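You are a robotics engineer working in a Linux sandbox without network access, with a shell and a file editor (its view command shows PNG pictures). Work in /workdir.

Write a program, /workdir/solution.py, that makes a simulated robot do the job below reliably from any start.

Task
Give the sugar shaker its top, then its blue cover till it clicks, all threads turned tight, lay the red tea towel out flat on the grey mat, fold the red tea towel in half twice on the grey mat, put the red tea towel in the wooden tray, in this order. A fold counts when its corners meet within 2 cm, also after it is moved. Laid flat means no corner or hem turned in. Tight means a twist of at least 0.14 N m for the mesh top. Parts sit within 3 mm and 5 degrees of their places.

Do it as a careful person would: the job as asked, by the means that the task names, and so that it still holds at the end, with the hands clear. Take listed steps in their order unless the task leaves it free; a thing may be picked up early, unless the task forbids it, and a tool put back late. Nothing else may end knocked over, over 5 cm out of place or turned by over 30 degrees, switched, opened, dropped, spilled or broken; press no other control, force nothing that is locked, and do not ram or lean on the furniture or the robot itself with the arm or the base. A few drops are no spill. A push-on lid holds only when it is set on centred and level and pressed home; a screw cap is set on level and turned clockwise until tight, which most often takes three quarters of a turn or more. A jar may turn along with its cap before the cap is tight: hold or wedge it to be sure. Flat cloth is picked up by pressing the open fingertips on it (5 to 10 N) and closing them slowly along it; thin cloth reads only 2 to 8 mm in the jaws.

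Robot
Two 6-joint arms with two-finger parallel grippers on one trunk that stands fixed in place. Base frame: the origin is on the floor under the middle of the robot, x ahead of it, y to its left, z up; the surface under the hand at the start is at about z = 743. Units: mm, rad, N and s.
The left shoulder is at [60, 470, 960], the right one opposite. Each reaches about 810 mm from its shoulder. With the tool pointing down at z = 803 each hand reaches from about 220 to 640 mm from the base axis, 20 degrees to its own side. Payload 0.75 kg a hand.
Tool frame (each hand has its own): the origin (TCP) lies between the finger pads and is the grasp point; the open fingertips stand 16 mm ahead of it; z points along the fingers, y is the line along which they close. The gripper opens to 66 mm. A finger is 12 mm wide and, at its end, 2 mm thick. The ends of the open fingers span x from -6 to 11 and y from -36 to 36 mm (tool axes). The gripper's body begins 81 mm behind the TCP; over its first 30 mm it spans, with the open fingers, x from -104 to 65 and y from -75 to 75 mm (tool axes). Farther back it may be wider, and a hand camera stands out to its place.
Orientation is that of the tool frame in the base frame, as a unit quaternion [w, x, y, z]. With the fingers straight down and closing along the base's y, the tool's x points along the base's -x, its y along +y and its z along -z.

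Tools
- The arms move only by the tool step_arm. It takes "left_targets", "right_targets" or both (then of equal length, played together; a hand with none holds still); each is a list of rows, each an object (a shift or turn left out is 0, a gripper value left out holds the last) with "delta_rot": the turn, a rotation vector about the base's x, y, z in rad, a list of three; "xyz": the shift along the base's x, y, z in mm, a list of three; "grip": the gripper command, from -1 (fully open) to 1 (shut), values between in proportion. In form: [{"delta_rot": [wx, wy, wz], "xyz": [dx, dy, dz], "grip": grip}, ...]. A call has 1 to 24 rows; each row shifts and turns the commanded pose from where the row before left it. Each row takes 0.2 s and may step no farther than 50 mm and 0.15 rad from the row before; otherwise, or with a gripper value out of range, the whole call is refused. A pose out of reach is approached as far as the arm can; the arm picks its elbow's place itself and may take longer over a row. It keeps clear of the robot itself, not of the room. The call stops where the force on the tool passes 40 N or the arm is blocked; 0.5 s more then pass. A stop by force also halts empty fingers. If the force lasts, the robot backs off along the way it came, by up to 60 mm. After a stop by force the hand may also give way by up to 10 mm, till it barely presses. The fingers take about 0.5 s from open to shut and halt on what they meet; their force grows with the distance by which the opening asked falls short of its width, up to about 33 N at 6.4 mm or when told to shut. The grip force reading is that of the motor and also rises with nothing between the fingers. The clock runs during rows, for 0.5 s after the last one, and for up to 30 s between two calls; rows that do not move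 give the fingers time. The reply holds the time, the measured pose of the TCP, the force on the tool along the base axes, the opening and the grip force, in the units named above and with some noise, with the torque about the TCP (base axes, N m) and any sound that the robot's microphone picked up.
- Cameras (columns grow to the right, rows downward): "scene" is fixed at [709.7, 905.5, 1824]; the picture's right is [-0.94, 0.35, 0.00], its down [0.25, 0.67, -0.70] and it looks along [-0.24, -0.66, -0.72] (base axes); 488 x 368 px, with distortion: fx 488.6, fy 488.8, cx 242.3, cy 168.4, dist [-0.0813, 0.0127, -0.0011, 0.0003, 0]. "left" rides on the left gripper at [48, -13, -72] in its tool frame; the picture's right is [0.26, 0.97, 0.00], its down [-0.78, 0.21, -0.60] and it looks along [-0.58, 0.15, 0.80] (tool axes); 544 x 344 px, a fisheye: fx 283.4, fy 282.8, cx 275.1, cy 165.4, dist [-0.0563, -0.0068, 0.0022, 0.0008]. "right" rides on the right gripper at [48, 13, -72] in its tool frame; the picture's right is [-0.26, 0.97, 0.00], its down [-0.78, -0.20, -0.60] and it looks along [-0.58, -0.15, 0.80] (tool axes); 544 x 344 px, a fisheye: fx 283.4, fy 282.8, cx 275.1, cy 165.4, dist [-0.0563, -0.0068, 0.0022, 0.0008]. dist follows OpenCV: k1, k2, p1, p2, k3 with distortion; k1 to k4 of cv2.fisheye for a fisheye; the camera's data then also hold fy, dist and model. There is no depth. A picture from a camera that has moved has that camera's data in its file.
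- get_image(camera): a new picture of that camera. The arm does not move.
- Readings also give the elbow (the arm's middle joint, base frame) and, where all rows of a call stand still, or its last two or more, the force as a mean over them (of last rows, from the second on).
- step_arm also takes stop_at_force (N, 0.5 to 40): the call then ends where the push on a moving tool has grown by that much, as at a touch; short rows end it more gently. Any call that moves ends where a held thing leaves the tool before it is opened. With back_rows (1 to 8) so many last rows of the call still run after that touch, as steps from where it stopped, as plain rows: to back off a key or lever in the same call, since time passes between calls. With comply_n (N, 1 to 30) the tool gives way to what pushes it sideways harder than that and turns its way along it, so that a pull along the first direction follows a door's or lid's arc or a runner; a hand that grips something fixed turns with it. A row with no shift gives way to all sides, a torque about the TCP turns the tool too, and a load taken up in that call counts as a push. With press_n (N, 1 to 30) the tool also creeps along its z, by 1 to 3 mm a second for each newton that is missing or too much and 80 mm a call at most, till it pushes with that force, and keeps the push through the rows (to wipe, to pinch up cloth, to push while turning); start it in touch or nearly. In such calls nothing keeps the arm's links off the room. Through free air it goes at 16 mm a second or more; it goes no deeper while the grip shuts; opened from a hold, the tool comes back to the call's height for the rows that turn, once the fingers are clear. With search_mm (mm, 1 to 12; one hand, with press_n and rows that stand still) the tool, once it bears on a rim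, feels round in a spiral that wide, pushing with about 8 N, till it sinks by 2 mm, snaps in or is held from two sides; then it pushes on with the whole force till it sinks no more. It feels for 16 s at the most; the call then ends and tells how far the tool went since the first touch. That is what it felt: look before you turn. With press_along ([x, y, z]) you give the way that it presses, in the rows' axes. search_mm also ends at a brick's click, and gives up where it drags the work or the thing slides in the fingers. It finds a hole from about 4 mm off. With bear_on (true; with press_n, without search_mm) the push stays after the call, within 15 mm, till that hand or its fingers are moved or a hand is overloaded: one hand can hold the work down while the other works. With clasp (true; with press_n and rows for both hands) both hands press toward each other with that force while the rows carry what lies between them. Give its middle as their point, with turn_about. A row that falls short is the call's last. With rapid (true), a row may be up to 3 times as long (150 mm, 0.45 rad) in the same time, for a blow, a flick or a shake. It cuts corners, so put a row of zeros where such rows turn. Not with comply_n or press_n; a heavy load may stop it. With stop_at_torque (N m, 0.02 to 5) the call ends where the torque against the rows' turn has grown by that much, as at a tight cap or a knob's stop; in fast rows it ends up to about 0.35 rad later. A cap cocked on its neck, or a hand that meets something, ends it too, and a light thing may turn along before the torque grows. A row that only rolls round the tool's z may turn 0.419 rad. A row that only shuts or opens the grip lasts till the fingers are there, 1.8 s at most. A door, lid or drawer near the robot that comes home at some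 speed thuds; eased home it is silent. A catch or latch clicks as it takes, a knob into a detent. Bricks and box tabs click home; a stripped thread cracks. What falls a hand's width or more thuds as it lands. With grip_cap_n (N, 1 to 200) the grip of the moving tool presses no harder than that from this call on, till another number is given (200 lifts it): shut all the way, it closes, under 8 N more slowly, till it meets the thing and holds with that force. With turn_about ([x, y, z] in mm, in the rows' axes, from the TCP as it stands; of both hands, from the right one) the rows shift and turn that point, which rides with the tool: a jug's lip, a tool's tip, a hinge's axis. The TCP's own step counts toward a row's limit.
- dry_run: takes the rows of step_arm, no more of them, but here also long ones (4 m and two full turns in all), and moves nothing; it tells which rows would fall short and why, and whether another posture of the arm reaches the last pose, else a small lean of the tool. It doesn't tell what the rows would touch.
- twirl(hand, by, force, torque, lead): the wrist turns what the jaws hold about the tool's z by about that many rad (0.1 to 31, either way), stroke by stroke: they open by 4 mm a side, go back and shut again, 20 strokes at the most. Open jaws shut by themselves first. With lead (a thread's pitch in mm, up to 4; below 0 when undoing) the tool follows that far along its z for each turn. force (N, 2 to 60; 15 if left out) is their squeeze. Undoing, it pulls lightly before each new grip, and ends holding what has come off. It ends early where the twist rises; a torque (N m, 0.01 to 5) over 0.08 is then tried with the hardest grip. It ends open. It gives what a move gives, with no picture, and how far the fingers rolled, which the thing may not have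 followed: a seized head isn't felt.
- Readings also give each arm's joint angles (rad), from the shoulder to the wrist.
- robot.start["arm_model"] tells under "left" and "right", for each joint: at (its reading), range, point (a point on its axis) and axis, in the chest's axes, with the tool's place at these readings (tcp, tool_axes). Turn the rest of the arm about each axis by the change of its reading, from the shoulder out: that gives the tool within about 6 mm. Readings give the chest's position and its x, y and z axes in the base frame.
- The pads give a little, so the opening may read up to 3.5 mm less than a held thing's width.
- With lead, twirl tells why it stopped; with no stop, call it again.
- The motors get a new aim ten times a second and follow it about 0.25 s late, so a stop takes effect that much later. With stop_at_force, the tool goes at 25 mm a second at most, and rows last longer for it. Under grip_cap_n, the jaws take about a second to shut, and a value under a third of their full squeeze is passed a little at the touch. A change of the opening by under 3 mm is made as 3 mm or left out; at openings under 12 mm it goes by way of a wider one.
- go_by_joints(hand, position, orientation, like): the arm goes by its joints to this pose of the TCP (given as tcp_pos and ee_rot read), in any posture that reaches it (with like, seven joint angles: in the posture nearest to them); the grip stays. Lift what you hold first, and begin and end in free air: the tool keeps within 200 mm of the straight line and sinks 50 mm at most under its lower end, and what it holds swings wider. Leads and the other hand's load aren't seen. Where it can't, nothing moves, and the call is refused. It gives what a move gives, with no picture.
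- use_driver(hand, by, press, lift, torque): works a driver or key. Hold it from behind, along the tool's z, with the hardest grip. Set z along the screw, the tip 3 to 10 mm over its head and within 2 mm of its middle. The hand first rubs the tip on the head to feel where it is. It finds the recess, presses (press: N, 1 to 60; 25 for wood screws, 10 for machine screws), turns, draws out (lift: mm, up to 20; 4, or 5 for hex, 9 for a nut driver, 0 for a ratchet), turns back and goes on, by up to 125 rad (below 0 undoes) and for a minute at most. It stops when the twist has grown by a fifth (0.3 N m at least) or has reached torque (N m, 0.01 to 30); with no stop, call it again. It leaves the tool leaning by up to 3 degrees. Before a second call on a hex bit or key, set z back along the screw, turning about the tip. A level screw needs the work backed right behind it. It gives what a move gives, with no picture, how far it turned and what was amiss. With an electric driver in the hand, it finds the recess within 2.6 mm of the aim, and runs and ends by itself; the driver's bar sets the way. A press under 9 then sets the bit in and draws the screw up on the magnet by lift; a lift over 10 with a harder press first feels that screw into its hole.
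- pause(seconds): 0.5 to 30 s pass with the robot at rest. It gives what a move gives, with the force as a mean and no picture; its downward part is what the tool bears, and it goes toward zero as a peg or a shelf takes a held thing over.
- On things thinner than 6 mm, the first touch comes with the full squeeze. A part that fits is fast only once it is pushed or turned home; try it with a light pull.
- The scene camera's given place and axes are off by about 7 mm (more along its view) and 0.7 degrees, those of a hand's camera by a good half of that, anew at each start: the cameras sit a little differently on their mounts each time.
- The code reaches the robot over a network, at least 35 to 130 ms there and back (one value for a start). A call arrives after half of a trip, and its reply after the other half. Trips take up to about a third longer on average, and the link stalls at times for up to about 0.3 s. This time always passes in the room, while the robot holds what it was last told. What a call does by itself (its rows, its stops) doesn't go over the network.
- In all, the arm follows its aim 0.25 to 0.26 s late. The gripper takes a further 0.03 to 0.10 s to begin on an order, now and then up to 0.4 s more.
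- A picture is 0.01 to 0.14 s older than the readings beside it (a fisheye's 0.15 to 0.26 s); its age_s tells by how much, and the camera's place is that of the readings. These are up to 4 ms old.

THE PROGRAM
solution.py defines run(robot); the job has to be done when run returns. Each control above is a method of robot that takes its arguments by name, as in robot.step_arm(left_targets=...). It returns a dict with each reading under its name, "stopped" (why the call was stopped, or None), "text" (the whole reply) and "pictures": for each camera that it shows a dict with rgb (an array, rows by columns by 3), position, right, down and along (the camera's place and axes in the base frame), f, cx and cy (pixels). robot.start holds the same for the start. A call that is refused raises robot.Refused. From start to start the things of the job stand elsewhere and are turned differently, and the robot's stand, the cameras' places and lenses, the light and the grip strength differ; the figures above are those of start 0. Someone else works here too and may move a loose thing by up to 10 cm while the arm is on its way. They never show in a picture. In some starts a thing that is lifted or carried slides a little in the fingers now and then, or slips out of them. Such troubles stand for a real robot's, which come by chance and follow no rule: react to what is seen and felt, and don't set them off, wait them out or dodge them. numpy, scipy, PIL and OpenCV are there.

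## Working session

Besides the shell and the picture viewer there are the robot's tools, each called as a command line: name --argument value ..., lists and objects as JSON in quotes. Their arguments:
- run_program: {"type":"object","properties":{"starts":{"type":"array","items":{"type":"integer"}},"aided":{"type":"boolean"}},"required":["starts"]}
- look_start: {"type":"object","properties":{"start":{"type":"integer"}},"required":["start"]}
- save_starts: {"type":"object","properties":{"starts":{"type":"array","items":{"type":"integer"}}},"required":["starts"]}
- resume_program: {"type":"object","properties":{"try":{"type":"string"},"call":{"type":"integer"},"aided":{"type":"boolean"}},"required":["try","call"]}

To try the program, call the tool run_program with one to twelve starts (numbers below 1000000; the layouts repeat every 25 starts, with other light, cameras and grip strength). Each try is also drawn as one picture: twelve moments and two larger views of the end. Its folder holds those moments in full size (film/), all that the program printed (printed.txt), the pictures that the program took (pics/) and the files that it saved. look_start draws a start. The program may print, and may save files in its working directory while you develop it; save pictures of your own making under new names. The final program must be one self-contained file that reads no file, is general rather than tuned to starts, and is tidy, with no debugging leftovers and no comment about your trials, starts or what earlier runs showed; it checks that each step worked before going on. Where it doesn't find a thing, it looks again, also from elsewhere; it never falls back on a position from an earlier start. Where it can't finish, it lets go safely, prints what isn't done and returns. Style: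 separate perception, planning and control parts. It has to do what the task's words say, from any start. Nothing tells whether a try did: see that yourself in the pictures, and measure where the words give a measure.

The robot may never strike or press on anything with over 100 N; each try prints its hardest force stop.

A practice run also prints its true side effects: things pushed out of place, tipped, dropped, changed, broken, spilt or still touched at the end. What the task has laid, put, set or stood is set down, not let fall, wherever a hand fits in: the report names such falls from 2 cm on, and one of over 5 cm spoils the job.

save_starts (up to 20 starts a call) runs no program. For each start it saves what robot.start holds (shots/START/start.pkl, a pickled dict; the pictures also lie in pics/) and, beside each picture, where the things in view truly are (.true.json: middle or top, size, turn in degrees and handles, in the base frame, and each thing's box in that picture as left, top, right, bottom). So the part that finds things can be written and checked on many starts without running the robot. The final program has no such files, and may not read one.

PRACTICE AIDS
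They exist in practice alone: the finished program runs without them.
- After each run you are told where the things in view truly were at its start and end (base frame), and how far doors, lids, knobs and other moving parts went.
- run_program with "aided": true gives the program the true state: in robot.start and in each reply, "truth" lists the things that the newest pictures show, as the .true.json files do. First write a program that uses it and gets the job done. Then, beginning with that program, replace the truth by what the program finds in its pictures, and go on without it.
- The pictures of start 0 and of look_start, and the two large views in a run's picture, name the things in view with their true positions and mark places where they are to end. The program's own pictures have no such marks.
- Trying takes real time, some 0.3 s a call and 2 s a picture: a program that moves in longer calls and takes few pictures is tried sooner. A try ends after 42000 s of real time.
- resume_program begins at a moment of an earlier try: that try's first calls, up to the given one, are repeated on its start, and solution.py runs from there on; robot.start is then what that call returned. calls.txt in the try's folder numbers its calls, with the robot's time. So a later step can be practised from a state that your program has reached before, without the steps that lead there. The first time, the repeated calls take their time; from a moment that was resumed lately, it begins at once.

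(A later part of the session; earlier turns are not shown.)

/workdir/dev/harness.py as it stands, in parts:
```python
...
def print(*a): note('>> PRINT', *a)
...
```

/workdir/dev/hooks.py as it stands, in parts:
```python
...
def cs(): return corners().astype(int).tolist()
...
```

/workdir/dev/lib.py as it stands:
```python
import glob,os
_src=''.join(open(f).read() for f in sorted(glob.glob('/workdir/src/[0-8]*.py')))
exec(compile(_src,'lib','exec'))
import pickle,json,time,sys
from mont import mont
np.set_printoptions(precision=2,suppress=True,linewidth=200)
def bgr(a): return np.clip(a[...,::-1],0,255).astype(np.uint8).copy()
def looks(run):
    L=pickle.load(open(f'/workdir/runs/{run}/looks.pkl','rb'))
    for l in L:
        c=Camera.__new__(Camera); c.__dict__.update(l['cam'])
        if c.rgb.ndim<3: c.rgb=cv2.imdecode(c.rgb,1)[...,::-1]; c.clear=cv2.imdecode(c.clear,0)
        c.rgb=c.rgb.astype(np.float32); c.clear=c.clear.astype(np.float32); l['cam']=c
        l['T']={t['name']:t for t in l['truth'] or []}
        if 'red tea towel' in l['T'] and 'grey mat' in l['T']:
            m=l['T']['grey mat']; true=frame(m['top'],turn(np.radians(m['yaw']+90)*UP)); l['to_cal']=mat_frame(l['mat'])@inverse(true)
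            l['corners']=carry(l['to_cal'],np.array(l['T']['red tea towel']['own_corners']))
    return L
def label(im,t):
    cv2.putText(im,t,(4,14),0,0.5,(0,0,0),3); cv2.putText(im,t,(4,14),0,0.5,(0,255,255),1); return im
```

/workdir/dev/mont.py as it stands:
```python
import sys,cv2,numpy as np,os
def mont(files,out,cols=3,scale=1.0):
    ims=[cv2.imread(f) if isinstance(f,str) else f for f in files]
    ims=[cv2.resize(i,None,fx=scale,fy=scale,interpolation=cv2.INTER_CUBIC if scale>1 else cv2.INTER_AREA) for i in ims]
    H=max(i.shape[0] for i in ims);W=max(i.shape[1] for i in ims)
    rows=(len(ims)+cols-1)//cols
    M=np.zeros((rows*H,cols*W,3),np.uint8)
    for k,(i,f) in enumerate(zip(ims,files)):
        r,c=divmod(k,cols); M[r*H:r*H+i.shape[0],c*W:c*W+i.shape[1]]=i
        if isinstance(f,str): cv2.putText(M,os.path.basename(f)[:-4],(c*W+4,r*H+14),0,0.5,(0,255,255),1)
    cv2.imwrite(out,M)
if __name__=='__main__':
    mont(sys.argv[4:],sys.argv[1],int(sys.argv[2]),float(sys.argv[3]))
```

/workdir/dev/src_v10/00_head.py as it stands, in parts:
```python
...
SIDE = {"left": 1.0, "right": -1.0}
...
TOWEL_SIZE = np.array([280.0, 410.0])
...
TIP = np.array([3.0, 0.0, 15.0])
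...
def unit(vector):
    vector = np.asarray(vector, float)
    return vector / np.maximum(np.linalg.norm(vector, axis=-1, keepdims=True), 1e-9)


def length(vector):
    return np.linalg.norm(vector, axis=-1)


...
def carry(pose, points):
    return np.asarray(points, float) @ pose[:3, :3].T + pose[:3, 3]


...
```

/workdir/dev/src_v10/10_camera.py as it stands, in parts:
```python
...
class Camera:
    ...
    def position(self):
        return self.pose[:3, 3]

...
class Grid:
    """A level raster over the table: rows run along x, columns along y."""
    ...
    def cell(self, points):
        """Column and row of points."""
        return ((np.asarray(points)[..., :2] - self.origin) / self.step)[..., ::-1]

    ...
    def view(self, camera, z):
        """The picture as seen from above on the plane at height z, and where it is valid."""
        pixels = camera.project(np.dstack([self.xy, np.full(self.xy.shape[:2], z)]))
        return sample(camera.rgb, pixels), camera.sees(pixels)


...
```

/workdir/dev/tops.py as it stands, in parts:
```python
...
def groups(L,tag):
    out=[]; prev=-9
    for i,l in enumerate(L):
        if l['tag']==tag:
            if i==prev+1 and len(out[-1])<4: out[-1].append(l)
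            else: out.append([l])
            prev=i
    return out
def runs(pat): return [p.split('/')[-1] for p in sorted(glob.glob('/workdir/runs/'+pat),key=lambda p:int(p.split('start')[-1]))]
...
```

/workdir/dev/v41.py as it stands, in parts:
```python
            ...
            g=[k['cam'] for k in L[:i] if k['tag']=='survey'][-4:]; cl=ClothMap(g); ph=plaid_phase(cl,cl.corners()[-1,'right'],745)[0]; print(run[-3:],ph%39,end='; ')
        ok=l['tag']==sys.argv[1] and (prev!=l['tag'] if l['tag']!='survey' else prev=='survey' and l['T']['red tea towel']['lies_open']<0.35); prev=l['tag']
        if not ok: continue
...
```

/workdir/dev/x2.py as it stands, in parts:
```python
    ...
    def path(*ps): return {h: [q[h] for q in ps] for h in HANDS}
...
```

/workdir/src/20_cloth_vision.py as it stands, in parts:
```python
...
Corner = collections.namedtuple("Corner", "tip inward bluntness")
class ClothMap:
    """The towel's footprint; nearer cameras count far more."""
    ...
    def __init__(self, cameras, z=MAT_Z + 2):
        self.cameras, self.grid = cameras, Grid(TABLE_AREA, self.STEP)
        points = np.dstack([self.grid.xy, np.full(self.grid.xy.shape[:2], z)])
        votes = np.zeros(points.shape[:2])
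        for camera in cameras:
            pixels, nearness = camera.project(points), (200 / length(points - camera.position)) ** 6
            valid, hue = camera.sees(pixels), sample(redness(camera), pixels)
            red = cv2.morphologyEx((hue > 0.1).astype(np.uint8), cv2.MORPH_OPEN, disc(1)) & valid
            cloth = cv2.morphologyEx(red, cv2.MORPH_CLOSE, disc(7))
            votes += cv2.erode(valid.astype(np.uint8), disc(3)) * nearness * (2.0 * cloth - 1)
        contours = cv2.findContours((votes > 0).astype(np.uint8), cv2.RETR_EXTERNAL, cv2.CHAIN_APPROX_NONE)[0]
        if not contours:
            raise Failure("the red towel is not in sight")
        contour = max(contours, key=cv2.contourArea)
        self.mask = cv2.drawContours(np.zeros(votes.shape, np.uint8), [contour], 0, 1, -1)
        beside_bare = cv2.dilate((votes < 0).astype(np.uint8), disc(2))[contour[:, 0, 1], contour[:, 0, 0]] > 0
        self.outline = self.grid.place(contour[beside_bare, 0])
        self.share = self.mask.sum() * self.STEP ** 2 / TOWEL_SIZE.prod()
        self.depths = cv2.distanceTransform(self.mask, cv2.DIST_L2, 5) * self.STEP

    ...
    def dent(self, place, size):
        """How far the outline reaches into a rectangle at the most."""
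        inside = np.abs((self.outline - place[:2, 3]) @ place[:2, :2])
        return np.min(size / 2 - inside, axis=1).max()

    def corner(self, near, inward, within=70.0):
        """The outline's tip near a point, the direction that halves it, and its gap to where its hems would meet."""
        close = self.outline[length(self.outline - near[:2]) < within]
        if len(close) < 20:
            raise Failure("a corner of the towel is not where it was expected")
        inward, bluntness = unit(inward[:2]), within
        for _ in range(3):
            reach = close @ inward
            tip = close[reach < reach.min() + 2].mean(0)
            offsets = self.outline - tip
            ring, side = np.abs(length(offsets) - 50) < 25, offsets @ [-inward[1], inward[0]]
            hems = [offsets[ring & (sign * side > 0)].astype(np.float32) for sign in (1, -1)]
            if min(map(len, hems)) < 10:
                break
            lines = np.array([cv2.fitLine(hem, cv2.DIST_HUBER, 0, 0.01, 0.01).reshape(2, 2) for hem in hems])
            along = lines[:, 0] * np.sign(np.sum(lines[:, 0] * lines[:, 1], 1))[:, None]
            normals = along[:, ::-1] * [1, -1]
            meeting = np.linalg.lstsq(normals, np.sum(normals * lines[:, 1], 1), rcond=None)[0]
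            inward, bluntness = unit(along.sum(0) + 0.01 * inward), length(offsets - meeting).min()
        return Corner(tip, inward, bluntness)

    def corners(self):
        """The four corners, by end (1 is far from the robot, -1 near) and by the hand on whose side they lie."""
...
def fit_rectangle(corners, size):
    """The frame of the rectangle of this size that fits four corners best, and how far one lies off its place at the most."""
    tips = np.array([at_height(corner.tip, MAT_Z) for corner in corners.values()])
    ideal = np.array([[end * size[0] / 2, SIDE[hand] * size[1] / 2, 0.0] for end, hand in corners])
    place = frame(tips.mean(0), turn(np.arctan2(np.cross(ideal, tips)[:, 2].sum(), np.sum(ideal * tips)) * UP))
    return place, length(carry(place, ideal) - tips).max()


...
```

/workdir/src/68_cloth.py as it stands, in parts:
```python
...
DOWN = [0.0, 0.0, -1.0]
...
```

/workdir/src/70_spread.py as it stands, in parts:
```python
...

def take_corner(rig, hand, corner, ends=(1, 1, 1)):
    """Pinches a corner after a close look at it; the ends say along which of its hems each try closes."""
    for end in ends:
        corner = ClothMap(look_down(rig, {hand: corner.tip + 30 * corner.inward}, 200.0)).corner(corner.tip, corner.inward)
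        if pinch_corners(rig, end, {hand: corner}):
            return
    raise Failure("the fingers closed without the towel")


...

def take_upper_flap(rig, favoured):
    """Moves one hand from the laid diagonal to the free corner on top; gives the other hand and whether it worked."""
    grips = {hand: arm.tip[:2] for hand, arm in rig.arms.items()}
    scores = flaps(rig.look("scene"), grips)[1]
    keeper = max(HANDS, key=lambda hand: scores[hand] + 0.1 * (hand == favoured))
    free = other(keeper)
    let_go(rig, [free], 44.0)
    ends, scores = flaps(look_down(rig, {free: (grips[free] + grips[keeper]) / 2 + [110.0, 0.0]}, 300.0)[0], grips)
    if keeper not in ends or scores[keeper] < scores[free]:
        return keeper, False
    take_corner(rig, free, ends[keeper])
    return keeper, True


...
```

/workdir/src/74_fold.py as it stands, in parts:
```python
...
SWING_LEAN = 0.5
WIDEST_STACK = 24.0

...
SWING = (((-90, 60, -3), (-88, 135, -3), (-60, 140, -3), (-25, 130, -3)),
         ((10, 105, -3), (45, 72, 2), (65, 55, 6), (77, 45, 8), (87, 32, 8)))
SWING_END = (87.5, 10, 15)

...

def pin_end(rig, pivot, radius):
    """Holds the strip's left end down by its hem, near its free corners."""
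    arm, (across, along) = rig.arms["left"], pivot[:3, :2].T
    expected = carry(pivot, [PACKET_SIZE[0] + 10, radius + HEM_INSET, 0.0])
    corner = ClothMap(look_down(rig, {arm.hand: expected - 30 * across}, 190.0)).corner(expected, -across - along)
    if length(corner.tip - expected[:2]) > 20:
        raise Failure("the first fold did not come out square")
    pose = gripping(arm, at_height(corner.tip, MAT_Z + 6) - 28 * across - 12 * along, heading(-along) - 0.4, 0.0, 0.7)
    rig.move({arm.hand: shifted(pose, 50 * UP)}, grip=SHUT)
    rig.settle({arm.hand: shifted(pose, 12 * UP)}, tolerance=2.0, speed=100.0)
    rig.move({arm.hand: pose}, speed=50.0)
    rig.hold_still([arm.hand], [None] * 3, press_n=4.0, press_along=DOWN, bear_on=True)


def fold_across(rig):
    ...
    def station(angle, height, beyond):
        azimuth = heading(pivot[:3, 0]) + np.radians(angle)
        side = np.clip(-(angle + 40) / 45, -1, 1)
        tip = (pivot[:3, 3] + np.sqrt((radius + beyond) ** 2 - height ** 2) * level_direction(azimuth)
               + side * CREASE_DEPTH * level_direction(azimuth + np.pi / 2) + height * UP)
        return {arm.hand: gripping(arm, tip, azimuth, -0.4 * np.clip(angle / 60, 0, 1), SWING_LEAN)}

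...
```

View /workdir/view/a.png

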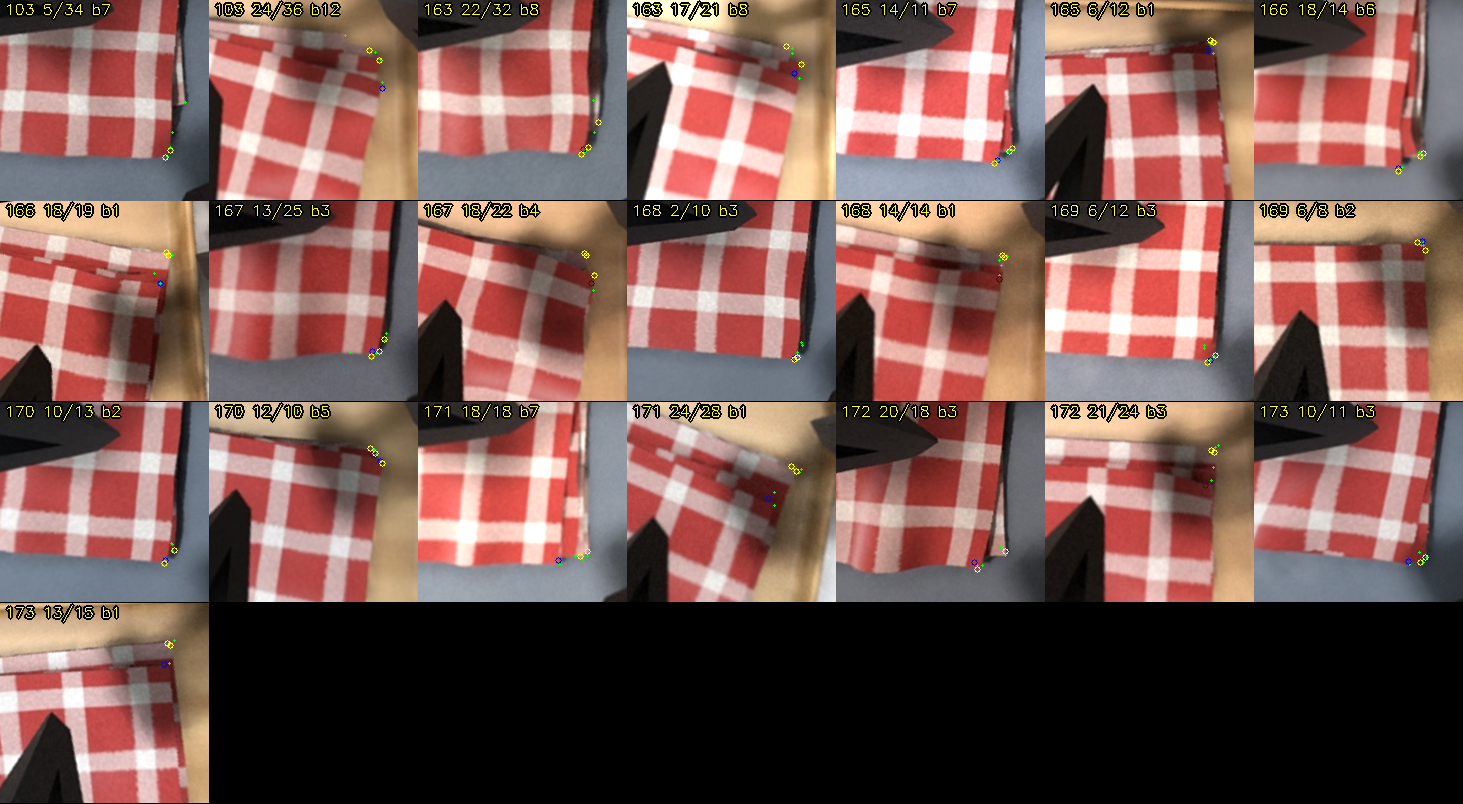

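```bash
cd /workdir/dev && cat > v46.py <<'EOF'
from lib import *
from tops import runs
ims=[]
which=int(sys.argv[1])
for run in sum([runs(p) for p in sys.argv[2:]],[]):
    L=looks(run); ii=[i for i,l in enumerate(L) if l['tag']=='inspect_packet']
    for i in ii:
        l=L[i]; c=l['corners']; z=751; m=carry(l['to_cal'],np.array(l['T']['red tea towel']['centre'],float))
        if (m[1]<-250)!=which: continue
        G=Grid((m[0]-100-30*which,m[0]+100+30*which,m[1]-130+20*which,m[1]+130-20*which),0.72); acc=np.zeros(G.xy.shape[:2]+(3,))
        for k in (L[i-1],L[i-2],l) if not which else (l,L[i-1],L[i-2]):
            col,val=G.view(k['cam'],z); val=val&(col.max(2)>55); acc[val]=col[val]
        im=bgr(acc*1.1)
        for j,u in enumerate(G.cell(c)): cv2.circle(im,tuple(u.round().astype(int)),2,(0,255,0),-1)
        ims.append(label(im,f"{run[-3:]} {length(c[:,None]-c).max():.0f} z{l['T']['red tea towel']['top_z']-743:.0f}"))
mont(ims,'/workdir/view/a.png',4,1.0)
EOF
python3 v46.py 0 '065*'
```

```text
(no output)
```

View /workdir/view/a.png

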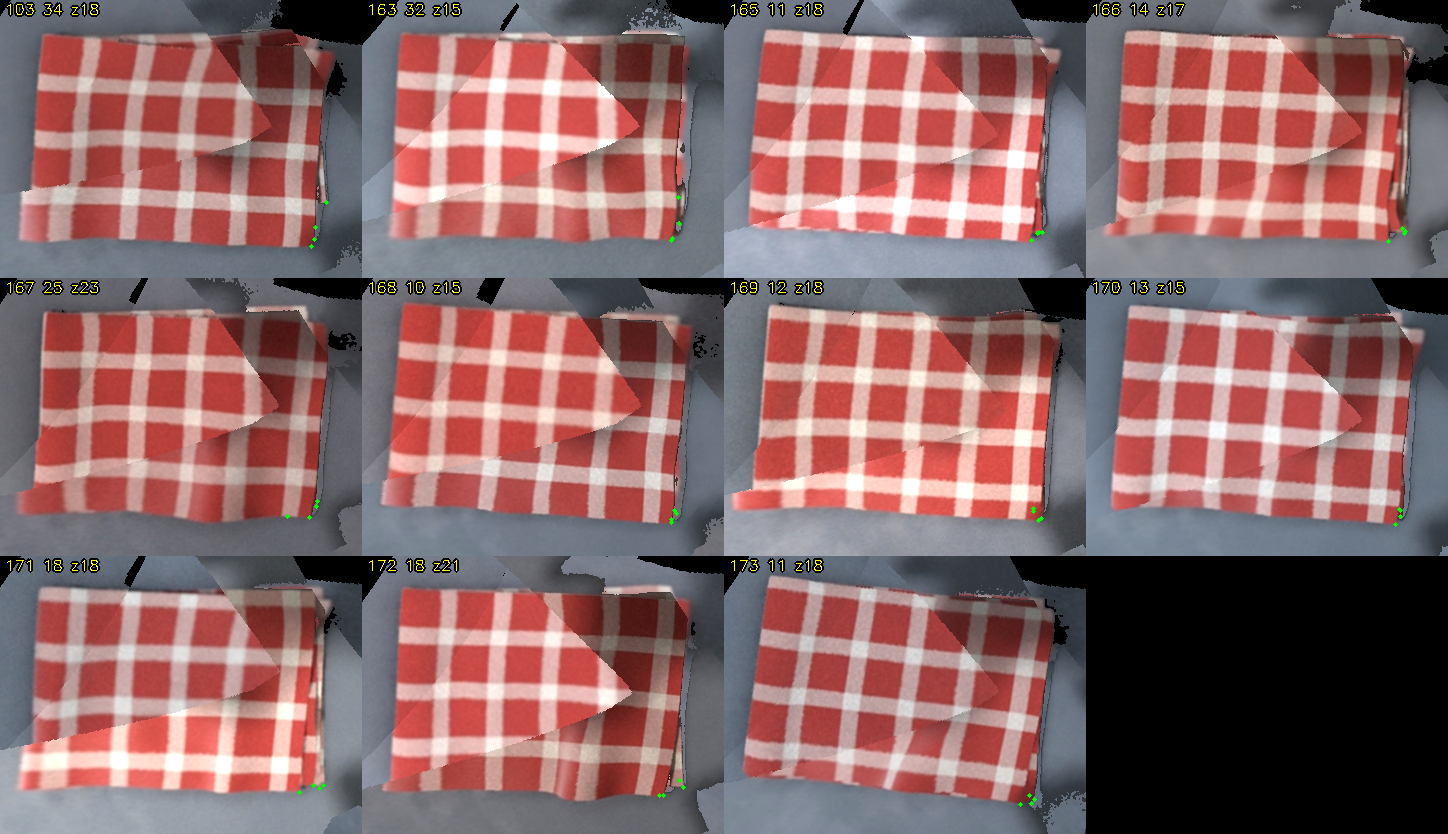

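```bash
cd /workdir && python3 - <<'EOF'
import sys; sys.path.insert(0,'dev'); from ed import sub
f='src/74_fold.py'
sub(f,'''(77, 45, 8), (87, 32, 8)))
SWING_END = (87.5, 10, 15)''','''(77, 45, 10), (89, 32, 12)))
SWING_END = (89.2, 10, 14)''')
sub(f,'WIDEST_STACK = 24.0','WIDEST_STACK = 17.0')
sub(f,'''near its free corners."""''','''near its free corners; gives the strip's half length at them."""''')
sub(f,'''    if length(corner.tip - expected[:2]) > 20:
        raise''','''    miss = (corner.tip - expected[:2]) @ pivot[:2, :2]
    if not -4.5 < miss[0] < 6 or abs(miss[1]) > 20:
        raise''')
sub(f,'''press_along=DOWN, bear_on=True)
''','''press_along=DOWN, bear_on=True)
    return radius + miss[1] - 2
''')
sub(f,'''    pin_end(rig, pivot, radius)

''','''    radii = [radius, pin_end(rig, pivot, radius)]

''')
sub(f,'''        side = np.clip(-(angle + 40) / 45, -1, 1)
        tip = (pivot[:3, 3] + np.sqrt((radius + beyond) ** 2 - height ** 2)''','''        side, reach = np.clip(-(angle + 40) / 45, -1, 1), np.interp(angle, (0, 75), radii) + beyond
        tip = (pivot[:3, 3] + np.sqrt(reach ** 2 - height ** 2)''')
EOF
for s in 114 172; do grep ">>" runs/065_start$s/log.txt | grep -v "screwing\|move_part" | sed 's/array//g; s/ aim .*lean \[[^]]*\]//' | cut -c1-230 | awk -v s=$s 's==114 || /corners do not/ {p=1} p'; done; cat dev/tops.py | head -40
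```

```text
[43 56s] >> PRINT Setback: the shaker can is not where it was
[59 79s] >> PRINT Setback: the shaker can slipped out of the fingers
[155 205s] >> < screw_on_top 
[214 278s] >> < click_on_cover 
[237 311s] >> < assemble_shaker 
[254 334s] >> < pinch True l:w3.8 tip[446 348 743] c0@80
[273 365s] >> < catch_lowest_corner span 310 l:w3.8 tip[ 389   -1 1205] c2@91 r:w1.6 tip[345  31 919] c0@27
[296 401s] >> < catch_lowest_corner span 482 l:w2.0 tip[343   8 849] c2@33 r:w1.4 tip[ 390    0 1308] c0@20
[300 412s] >> < flaps {'left': 0.0, 'right': 0.46}
[304 417s] >> < flaps {'left': 0.03, 'right': 0.52}
[314 429s] >> < pinch True l:w1.6 tip[455  62 745] c3@14 r:w1.4 tip[ 277 -222  764] c0@22
[322 447s] >> < lay_by_hem 1
[330 454s] >> SURVEY miss 10 dent 14 [8, 3, 5, 2] [[276.0, 262.0], [407.0, 409.0]] TRUE [[564, -250, 744], [299, -252, 744], [286, 160, 744], [566, 157, 744]] [265, 412, 280, 408] top 761.0 open 0.97 spread 495.7
[338 466s] >> < stretch_diagonal 
[345 472s] >> SURVEY miss 4 dent 4 [11, 0, 4, 4] [[278.0, 280.0], [411.0, 409.0]] TRUE [[566, -250, 744], [284, -252, 744], [288, 157, 744], [570, 162, 744]] [282, 410, 282, 413] top 751.0 open 0.98 spread 504.5
[353 484s] >> < pinch True l:w2.5 tip[300 108 745] c2@19 r:w1.6 tip[ 294 -206  744] c1@13
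[361 506s] >> < lay_by_hem -1
[368 512s] >> SURVEY miss 32 dent 30 [2, 3, 3, 2] [[227.0, 238.0], [398.0, 397.0]] TRUE [[482, -233, 744], [269, -230, 744], [277, 168, 744], [471, 120, 744]] [213, 399, 200, 354] top 774.0 open 0.87 spread 450.9
[380 534s] >> < pinch False 
[387 540s] >> SURVEY miss 54 dent 41 [4, 7, 2, 2] [[198.0, 242.0], [356.0, 410.0]] TRUE [[497, -200, 755], [277, -237, 744], [294, 174, 744], [473, 73, 746]] [224, 413, 205, 276] top 772.0 open 0.88 spread 427.2
[395 556s] >> < pinch True l:w2.5 tip[306 120 745] c2@20 r:w2.3 tip[ 286 -188  745] c1@21
[402 576s] >> < lay_by_hem -1
[409 582s] >> SURVEY miss 35 dent 23 [2, 9, 2, 2] [[227.0, 275.0], [384.0, 407.0]] TRUE [[539, -224, 744], [269, -242, 744], [278, 166, 744], [495, 116, 744]] [271, 409, 223, 343] top 763.0 open 0.95 spread 469.6
[409 582s] >> < smooth_towel gave up
[417 594s] >> SURVEY miss 35 dent 23 [2, 6, 2, 12] [[224.0, 270.0], [397.0, 402.0]] TRUE [[539, -224, 744], [269, -242, 744], [278, 166, 744], [495, 116, 744]] [271, 409, 223, 343] top 763.0 open 0.95 spread 469.6
[429 612s] >> < pinch True l:w1.4 tip[325 152 745] c2@18
[449 643s] >> < catch_lowest_corner span 418 l:w1.4 tip[ 391    0 1284] c2@23 r:w1.4 tip[430  14 890] c0@31
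[472 678s] >> < catch_lowest_corner span 477 l:w2.2 tip[353  36 856] c2@19 r:w1.4 tip[ 390    0 1307] c0@24
[476 690s] >> < flaps {'left': 0.04, 'right': 0.38}
[480 694s] >> < flaps {'left': 0.02, 'right': 0.44}
[490 711s] >> < pinch True l:w3.1 tip[438  43 745] c3@18 r:w1.4 tip[ 277 -226  758] c0@26
[497 729s] >> < lay_by_hem 1
[505 736s] >> SURVEY miss 30 dent 23 [25, 2, 2, 1] [[276.0, 267.0], [369.0, 413.0]] TRUE [[554, -247, 744], [287, -241, 744], [286, 173, 744], [541, 133, 744]] [267, 415, 258, 381] top 763.0 open 0.97 spread 498.4
[514 749s] >> < pinch True l:w2.3 tip[295 122 745] c2@18 r:w2.0 tip[ 301 -192  745] c1@10
[521 770s] >> < lay_by_hem -1
[528 775s] >> SURVEY miss 40 dent 27 [1, 1, 5, 5] [[218.0, 270.0], [402.0, 401.0]] TRUE [[557, -247, 744], [286, -239, 744], [283, 164, 744], [494, 122, 752]] [271, 404, 216, 375] top 764.0 open 0.93 spread 494.3
[538 790s] >> < pinch True l:w3.4 tip[514 102 745] c3@5 r:w1.8 tip[ 557 -198  744] c0@7
[545 808s] >> < lay_by_hem 1
[552 813s] >> SURVEY miss 32 dent 20 [3, 5, 2, 1] [[228.0, 274.0], [389.0, 410.0]] TRUE [[561, -235, 744], [286, -214, 744], [343, 196, 741], [567, 122, 744]] [276, 415, 236, 358] top 759.0 open 0.95 spread 483.5
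[560 825s] >> < pinch True l:w2.3 tip[341 145 745] c2@19 r:w2.3 tip[ 302 -166  745] c1@14
[567 846s] >> < lay_by_hem -1
[574 852s] >> SURVEY miss 23 dent 20 [2, 0, 3, 1] [[237.0, 243.0], [413.0, 407.0]] TRUE [[474, -255, 745], [265, -243, 744], [282, 165, 744], [492, 151, 751]] [209, 409, 210, 407] top 754.0 open 0.87 spread 462.1
[580 862s] >> < stretch_diagonal 
[587 867s] >> SURVEY miss 26 dent 27 [3, 12, 1, 4] [[241.0, 245.0], [400.0, 402.0]] TRUE [[458, -257, 745], [244, -248, 744], [299, 152, 744], [510, 139, 748]] [214, 405, 211, 400] top 751.0 open 0.82 spread 470.1
[587 867s] >> < smooth_towel gave up
[595 879s] >> SURVEY miss 32 dent 30 [9, 7, 8, 10] [[236.0, 239.0], [390.0, 386.0]] TRUE [[458, -257, 745], [244, -248, 744], [299, 152, 744], [510, 139, 748]] [214, 405, 211, 400] top 751.0 open 0.82 spread 470.1
[605 892s] >> < pinch True r:w1.6 tip[ 488 -217  745] c0@23
[624 922s] >> < catch_lowest_corner span 444 l:w1.4 tip[333 -18 886] c2@35 r:w1.6 tip[ 388    0 1310] c0@59
[647 956s] >> < catch_lowest_corner span 479 l:w1.4 tip[ 390    0 1307] c2@34 r:w1.6 tip[339  21 858] c0@30
[651 968s] >> < flaps {'left': 0.42, 'right': 0.09}
[655 973s] >> < flaps {'left': 0.45, 'right': 0.0}
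[665 990s] >> < pinch True l:w1.4 tip[279 227 761] c2@31 r:w2.5 tip[472 -65 745] c1@17
[369 586s] >> < check_tray FAILED the folded towel's corners do not meet
[369 586s] >> PRINT Setback: the folded towel's corners do not meet
[373 591s] >> < put_towel_down 
[387 613s] >> < pinch True r:w1.9 tip[ 424 -455  749] c0@94
[407 646s] >> < catch_lowest_corner span 355 l:w1.6 tip[370  -1 890] c2@25 r:w1.9 tip[ 389    0 1224] c0@99
[430 682s] >> < catch_lowest_corner span 484 l:w1.6 tip[ 389    1 1310] c2@21 r:w1.6 tip[409  47 843] c0@16
[434 693s] >> < flaps {'left': 0.34, 'right': 0.18}
[438 698s] >> < flaps {'left': 0.25, 'right': 0.0}
[449 713s] >> < pinch True l:w1.6 tip[286 226 761] c2@21 r:w2.4 tip[459 -29 745] c1@19
[456 734s] >> < lay_by_hem 1
[465 746s] >> SURVEY  [70, 5, 4, 3] [[31.0, 286.0], [390.0, 413.0]] TRUE [[282, -193, 744], [564, -247, 747], [566, 146, 759], [589, -110, 744]] [287, 394, 259, 318] top 780.0 open 0.56 spread 443.4
[474 760s] >> < pinch True l:w2.2 tip[514  96 745] c2@40 r:w2.4 tip[ 306 -150  745] c0@17
[481 782s] >> < lay_by_hem -1
[488 788s] >> SURVEY  [1, 8, 43, 72] [[256.0, 280.0], [149.0, 361.0]] TRUE [[282, -227, 745], [543, -130, 750], [269, 139, 756], [506, 8, 744]] [279, 385, 271, 326] top 781.0 open 0.44 spread 384.7
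[488 788s] >> < smooth_towel gave up
[504 817s] >> < pinch True r:w2.2 tip[403 -66 747] c3@130
[523 847s] >> < catch_lowest_corner span 356 l:w1.9 tip[446 -18 888] c1@33 r:w2.2 tip[ 390    0 1223] c3@85
[576 929s] >> < catch_lowest_corner FAILED the hanging towel's lowest corner was missed
[576 929s] >> PRINT Setback: the hanging towel's lowest corner was missed
[586 956s] >> < put_towel_down 
[602 985s] >> < pinch True l:w1.9 tip[408  -4 748] c3@48
from lib import *
# tops.py cols mm_per_px run:k,k  (k-th survey)
def top(group,step,area=None,z=745):
    m=group[0]['mat']; g=Grid(area or (m[0]-200,m[0]+180,m[1]-260,m[1]+270),step); best=np.zeros(g.xy.shape[:2]); im=np.zeros(g.xy.shape[:2]+(3,))
    for l in group:
        a,v=g.view(l['cam'],z); w=v/length(np.dstack([g.xy,np.full(best.shape,z)])-l['cam'].position)
        im[w>best]=a[w>best]; best=np.maximum(best,w)
    im=bgr(im*1.15)
    if 'corners' in group[-1]:
        for k,u in enumerate(g.cell(group[-1]['corners'])): cv2.circle(im,tuple(u.round().astype(int)),2,(0,255,0),-1); cv2.putText(im,str(k),tuple(u.round().astype(int)+3),0,0.45,(0,255,0),1)
    return im
def groups(L,tag):
    out=[]; prev=-9
    for i,l in enumerate(L):
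        if l['tag']==tag:
            if i==prev+1 and len(out[-1])<4: out[-1].append(l)
            else: out.append([l])
            prev=i
    return out
def runs(pat): return [p.split('/')[-1] for p in sorted(glob.glob('/workdir/runs/'+pat),key=lambda p:int(p.split('start')[-1]))]
if __name__=='__main__':
  ims=[]
  for a in sys.argv[3:]:
    pat,sel,tag=(a.split(':')+['',''])[:3]
    for run in runs(pat):
        G=groups(looks(run),tag or 'survey')
        for k in (map(int,sel.split(',')) if sel else range(len(G))):
            if -len(G)<=k<len(G): ims.append(label(top(G[k],float(sys.argv[2])),f'{run} {tag} {k}'))
  mont(ims,'/workdir/view/a.png',int(sys.argv[1]),1.0)
```

```bash
cd /workdir/dev && python3 tops.py 4 1.45 '065_start114' '065_start172:3,4' '065_start166:0,1,2,5,6,7' '065_start168:0,1'
```

```text
(no output)
```

View /workdir/view/a.png

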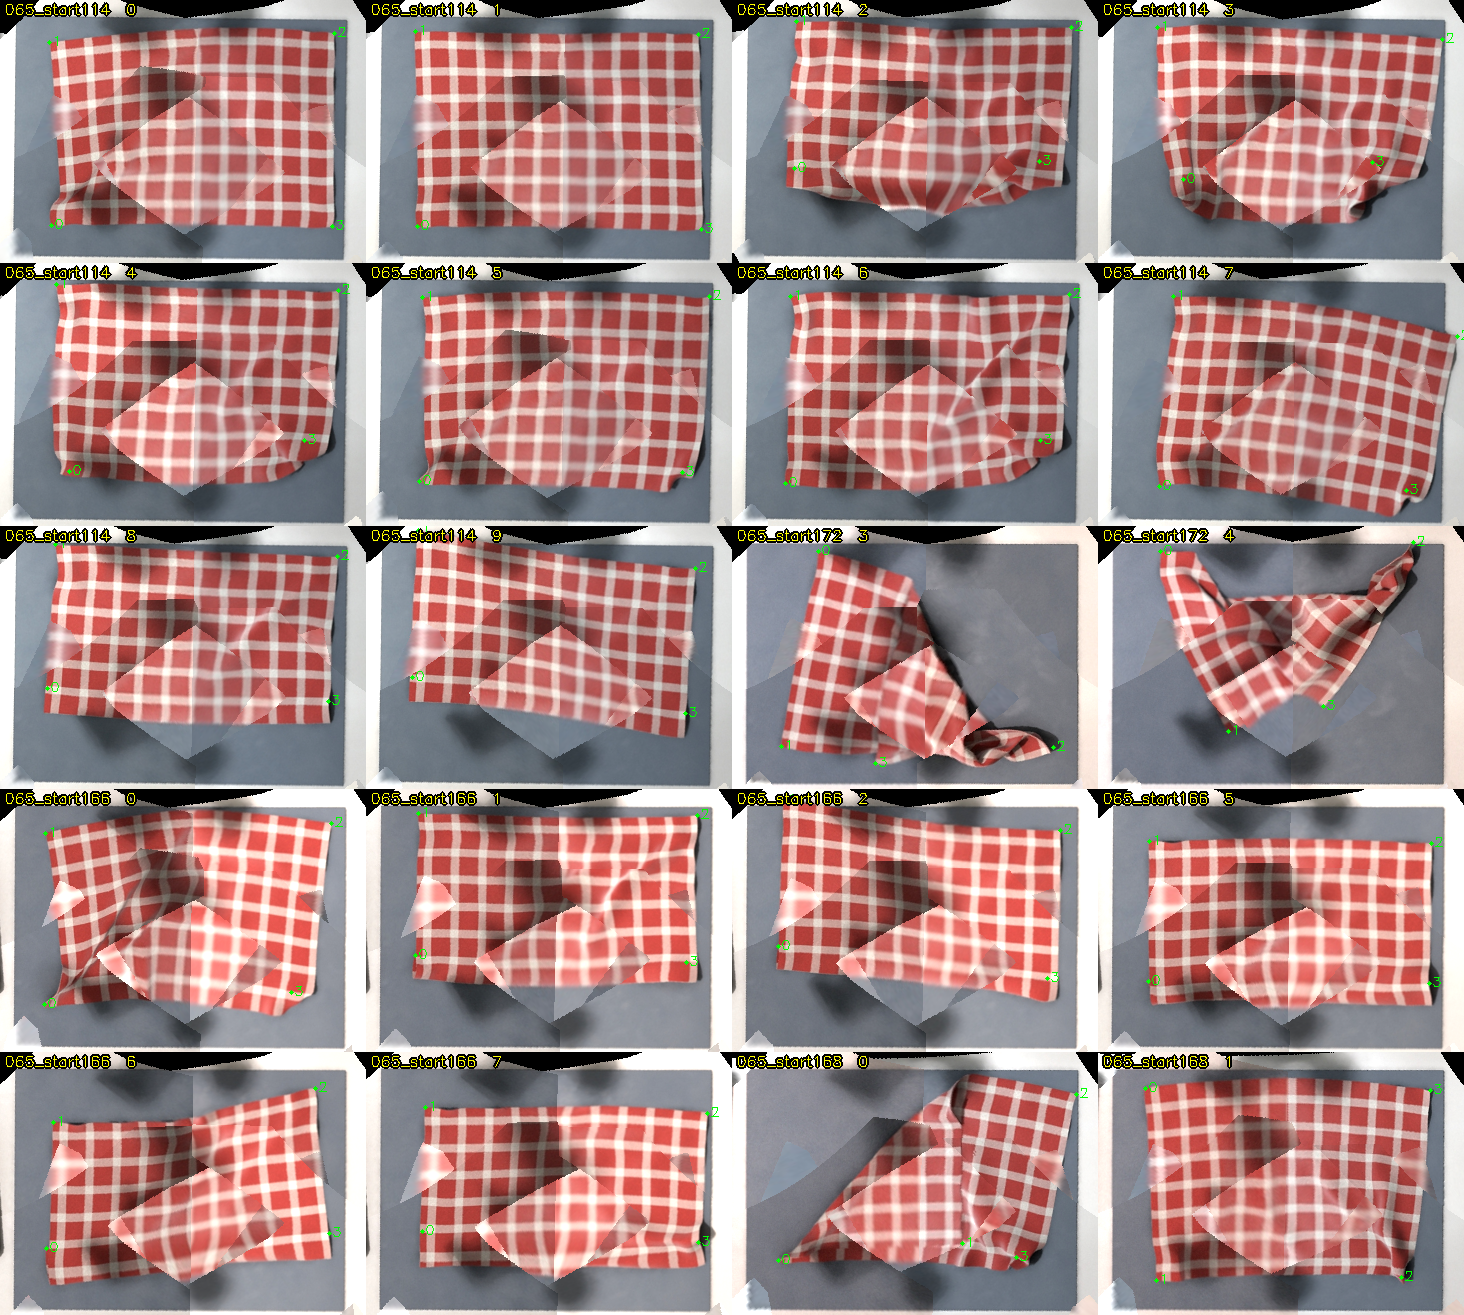

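```bash
cd /workdir/dev && cat > v47.py <<'EOF'
from lib import *
from tops import runs,groups
items=[]
for run in sum([runs(p) for p in sys.argv[1:]],[]):
    try: L=looks(run)
    except FileNotFoundError: continue
    for n,g in enumerate(groups(L,'survey')):
        if len(g)<4 or g[-1]['T']['red tea towel']['lies_open']<0.9: continue
        cloth=ClothMap([l['cam'] for l in g]); cs=cloth.corners(); place,miss=fit_rectangle(cs,TOWEL_SIZE); dent=cloth.dent(place,TOWEL_SIZE)
        c=g[-1]['corners']; tc={k:Corner(c[np.argmin(length(c[:,:2]-v.tip))][:2],0,0) for k,v in cs.items()}; tm=fit_rectangle(tc,TOWEL_SIZE)[1]
        if miss>12: continue
        for k,v in cs.items():
            if v.bluntness>7.5:
                m=v.tip; l=min(g,key=lambda l:length(l['cam'].position[:2]-m)); cen=m+20*v.inward
                G=Grid((cen[0]-40,cen[0]+40,cen[1]-40,cen[1]+40),0.45); im=bgr(G.view(l['cam'],745)[0]*1.1)
                for u in G.cell(cloth.outline): cv2.circle(im,tuple(u.round().astype(int)),0,(255,0,0),-1)
                t=c[np.argmin(length(c[:,:2]-m))]; cv2.circle(im,tuple(G.cell(t[None])[0].round().astype(int)),2,(0,255,0),-1)
                im=label(im,f"{run[2]}/{run[9:]}:{n} b{v.bluntness:.0f} z{t[2]-743:.0f}"); cv2.putText(im,f"m{miss:.0f} d{dent:.0f} true{tm:.0f}",(4,170),0,0.5,(0,255,255),1)
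                items.append((v.bluntness,im[:178,:178]))
items.sort(key=lambda x:-x[0]); print(len(items))
mont([i[1] for i in items[:48]],'/workdir/view/a.png',8,1.0)
EOF
time python3 v47.py '062*' '063*' '064*' '065*'
```

```text
14
real	0m25.589s
user	0m23.648s
sys	0m1.235s
```

View /workdir/view/a.png

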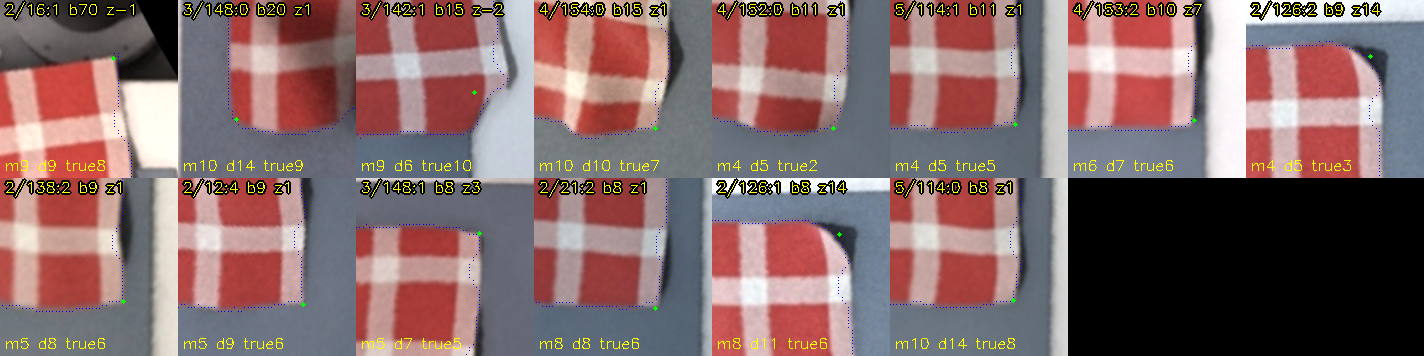

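```bash
cd /workdir && sed -i 's/cloth = cv2.morphologyEx(red, cv2.MORPH_CLOSE, disc(7))/cloth = cv2.morphologyEx(red, cv2.MORPH_CLOSE, disc(20))/' src/20_cloth_vision.py && grep -n "def disc" -A4 src/10_camera.py && cd dev && sed -i 's/v.bluntness>7.5/v.bluntness>5.5/; s/miss>12/miss>16/' v47.py && time python3 v47.py '062*' '063*' '064*' '065*'
```

```text
96:def disc(radius):
97-    return cv2.getStructuringElement(cv2.MORPH_ELLIPSE, (2 * int(radius) + 1,) * 2)
98-
99-
100-def sample(image, pixels):
51
real	0m31.381s
user	0m29.492s
sys	0m1.296s
```

View /workdir/view/a.png

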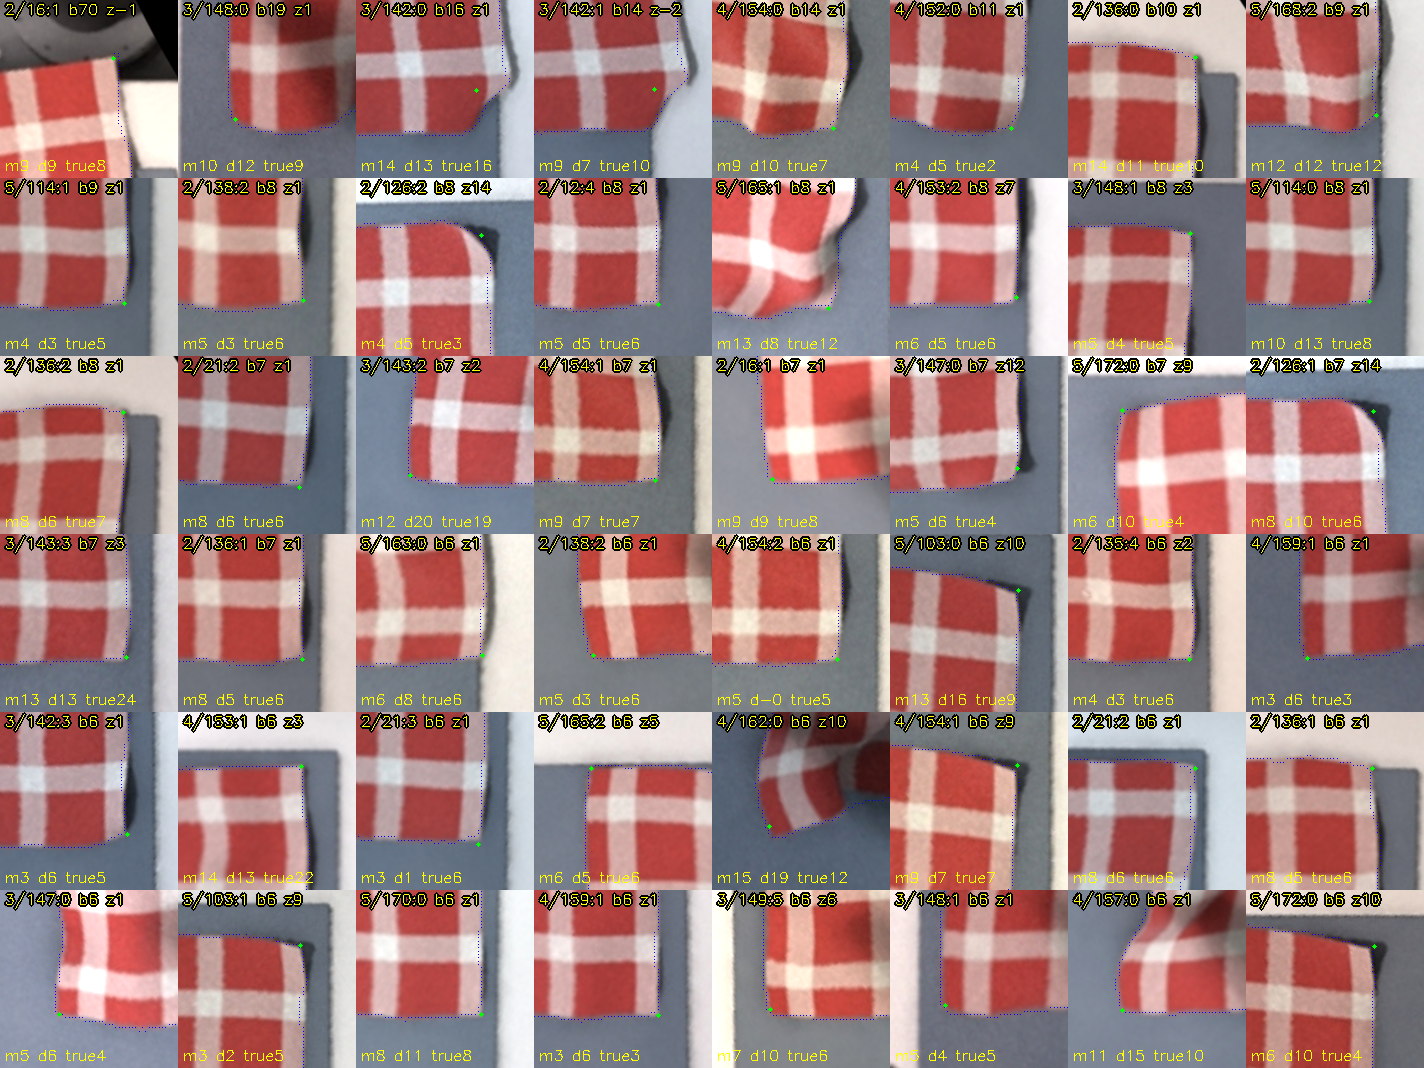

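```bash
cd /workdir && python3 - <<'EOF'
import sys; sys.path.insert(0,'dev'); from ed import sub
f='src/20_cloth_vision.py'
sub(f,'''the direction that halves it, and its gap to where its hems would meet."""''','''the direction that halves it, and how much it lacks of a square corner."""''')
sub(f,'''        inward, bluntness = unit(inward[:2]), within
''','''        inward = unit(inward[:2])
''')
sub(f,'''            along = lines[:, 0] * np.sign(np.sum(lines[:, 0] * lines[:, 1], 1))[:, None]
            normals = along[:, ::-1] * [1, -1]
            meeting = np.linalg.lstsq(normals, np.sum(normals * lines[:, 1], 1), rcond=None)[0]
            inward, bluntness = unit(along.sum(0) + 0.01 * inward), length(offsets - meeting).min()
        return Corner(tip, inward, bluntness)''','''            inward = unit(np.sign(np.sum(lines[:, 0] * lines[:, 1], 1)) @ lines[:, 0] + 0.01 * inward)
        reach = close @ inward
        return Corner(tip, inward, np.ptp(close[reach < reach.min() + 6] @ [-inward[1], inward[0]]) / 2 - 6)''')
EOF
cd dev && sed -i 's/v.bluntness>5.5/v.bluntness>2.5/; s/miss>16/miss>32/; s/items\[:48\]/items[:40]/' v47.py && python3 v47.py '062*' '063*' '064*' '065*'
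```

```text
78
```

View /workdir/view/a.png

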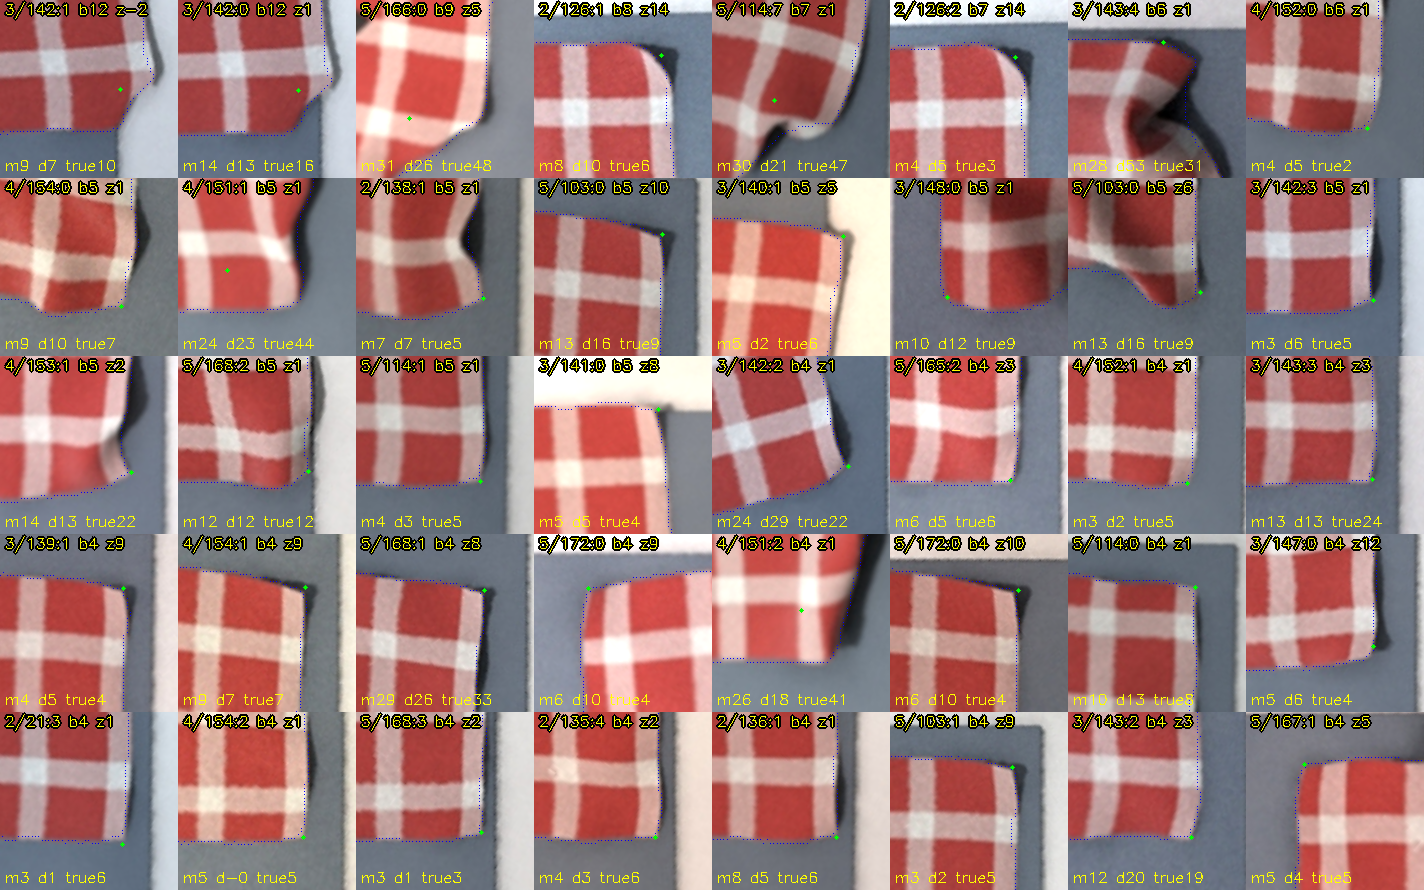

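```bash
cd /workdir/dev && cat > v48.py <<'EOF'
from lib import *
from tops import runs,groups
items=[]
for run in sum([runs(p) for p in sys.argv[1:]],[]):
    try: L=looks(run)
    except FileNotFoundError: continue
    for i,l in enumerate(L):
        if l['tag']!='take_corner' or L[i-1]['tag']!='take_upper_flap': continue
        nxt=[k for k in L[i:] if k['tag']=='truth'][0]; tip=carry(nxt['poses'][l['name']],TIP)
        c=l['corners']; free=np.argsort(-c[:,0])[:2]; j=free[np.argmin(length(c[free]-tip))]; cloth=ClothMap([l['cam']])
        try: v=cloth.corner(tip+[15,0,0],np.array([-1,-0.2*SIDE[l['name']]]))
        except Failure: continue
        g=[k for k in L[i:] if k['tag']=='survey'][:4]; txt=''
        if len(g)==4:
            cl=ClothMap([k['cam'] for k in g]); cs=cl.corners(); t=g[-1]['corners'][j]; k=cs[1,l['name']]
            txt=f"> m{fit_rectangle(cs,TOWEL_SIZE)[1]:.0f} b{k.bluntness:.0f} t{length(t[:2]-k.tip):.0f}"
        cen=v.tip+28*v.inward; G=Grid((cen[0]-45,cen[0]+45,cen[1]-52,cen[1]+52),0.65); im=bgr(G.view(l['cam'],745)[0]*1.1)
        cv2.circle(im,tuple(G.cell(c[j][None])[0].round().astype(int)),2,(0,255,0),-1)
        im=label(im,f"{run[2]}/{run[9:]} c{j} b{v.bluntness:.0f} z{c[j,2]-743:.0f}"); cv2.putText(im,txt,(4,134),0,0.5,(0,255,255),1)
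        items.append((v.bluntness,im[:138,:160]))
items.sort(key=lambda x:-x[0]); print(len(items))
mont([i[1] for i in items[:54]],'/workdir/view/a.png',9,1.0)
EOF
python3 v48.py '062*' '063*' '064*' '065*'
```

```text
50
```

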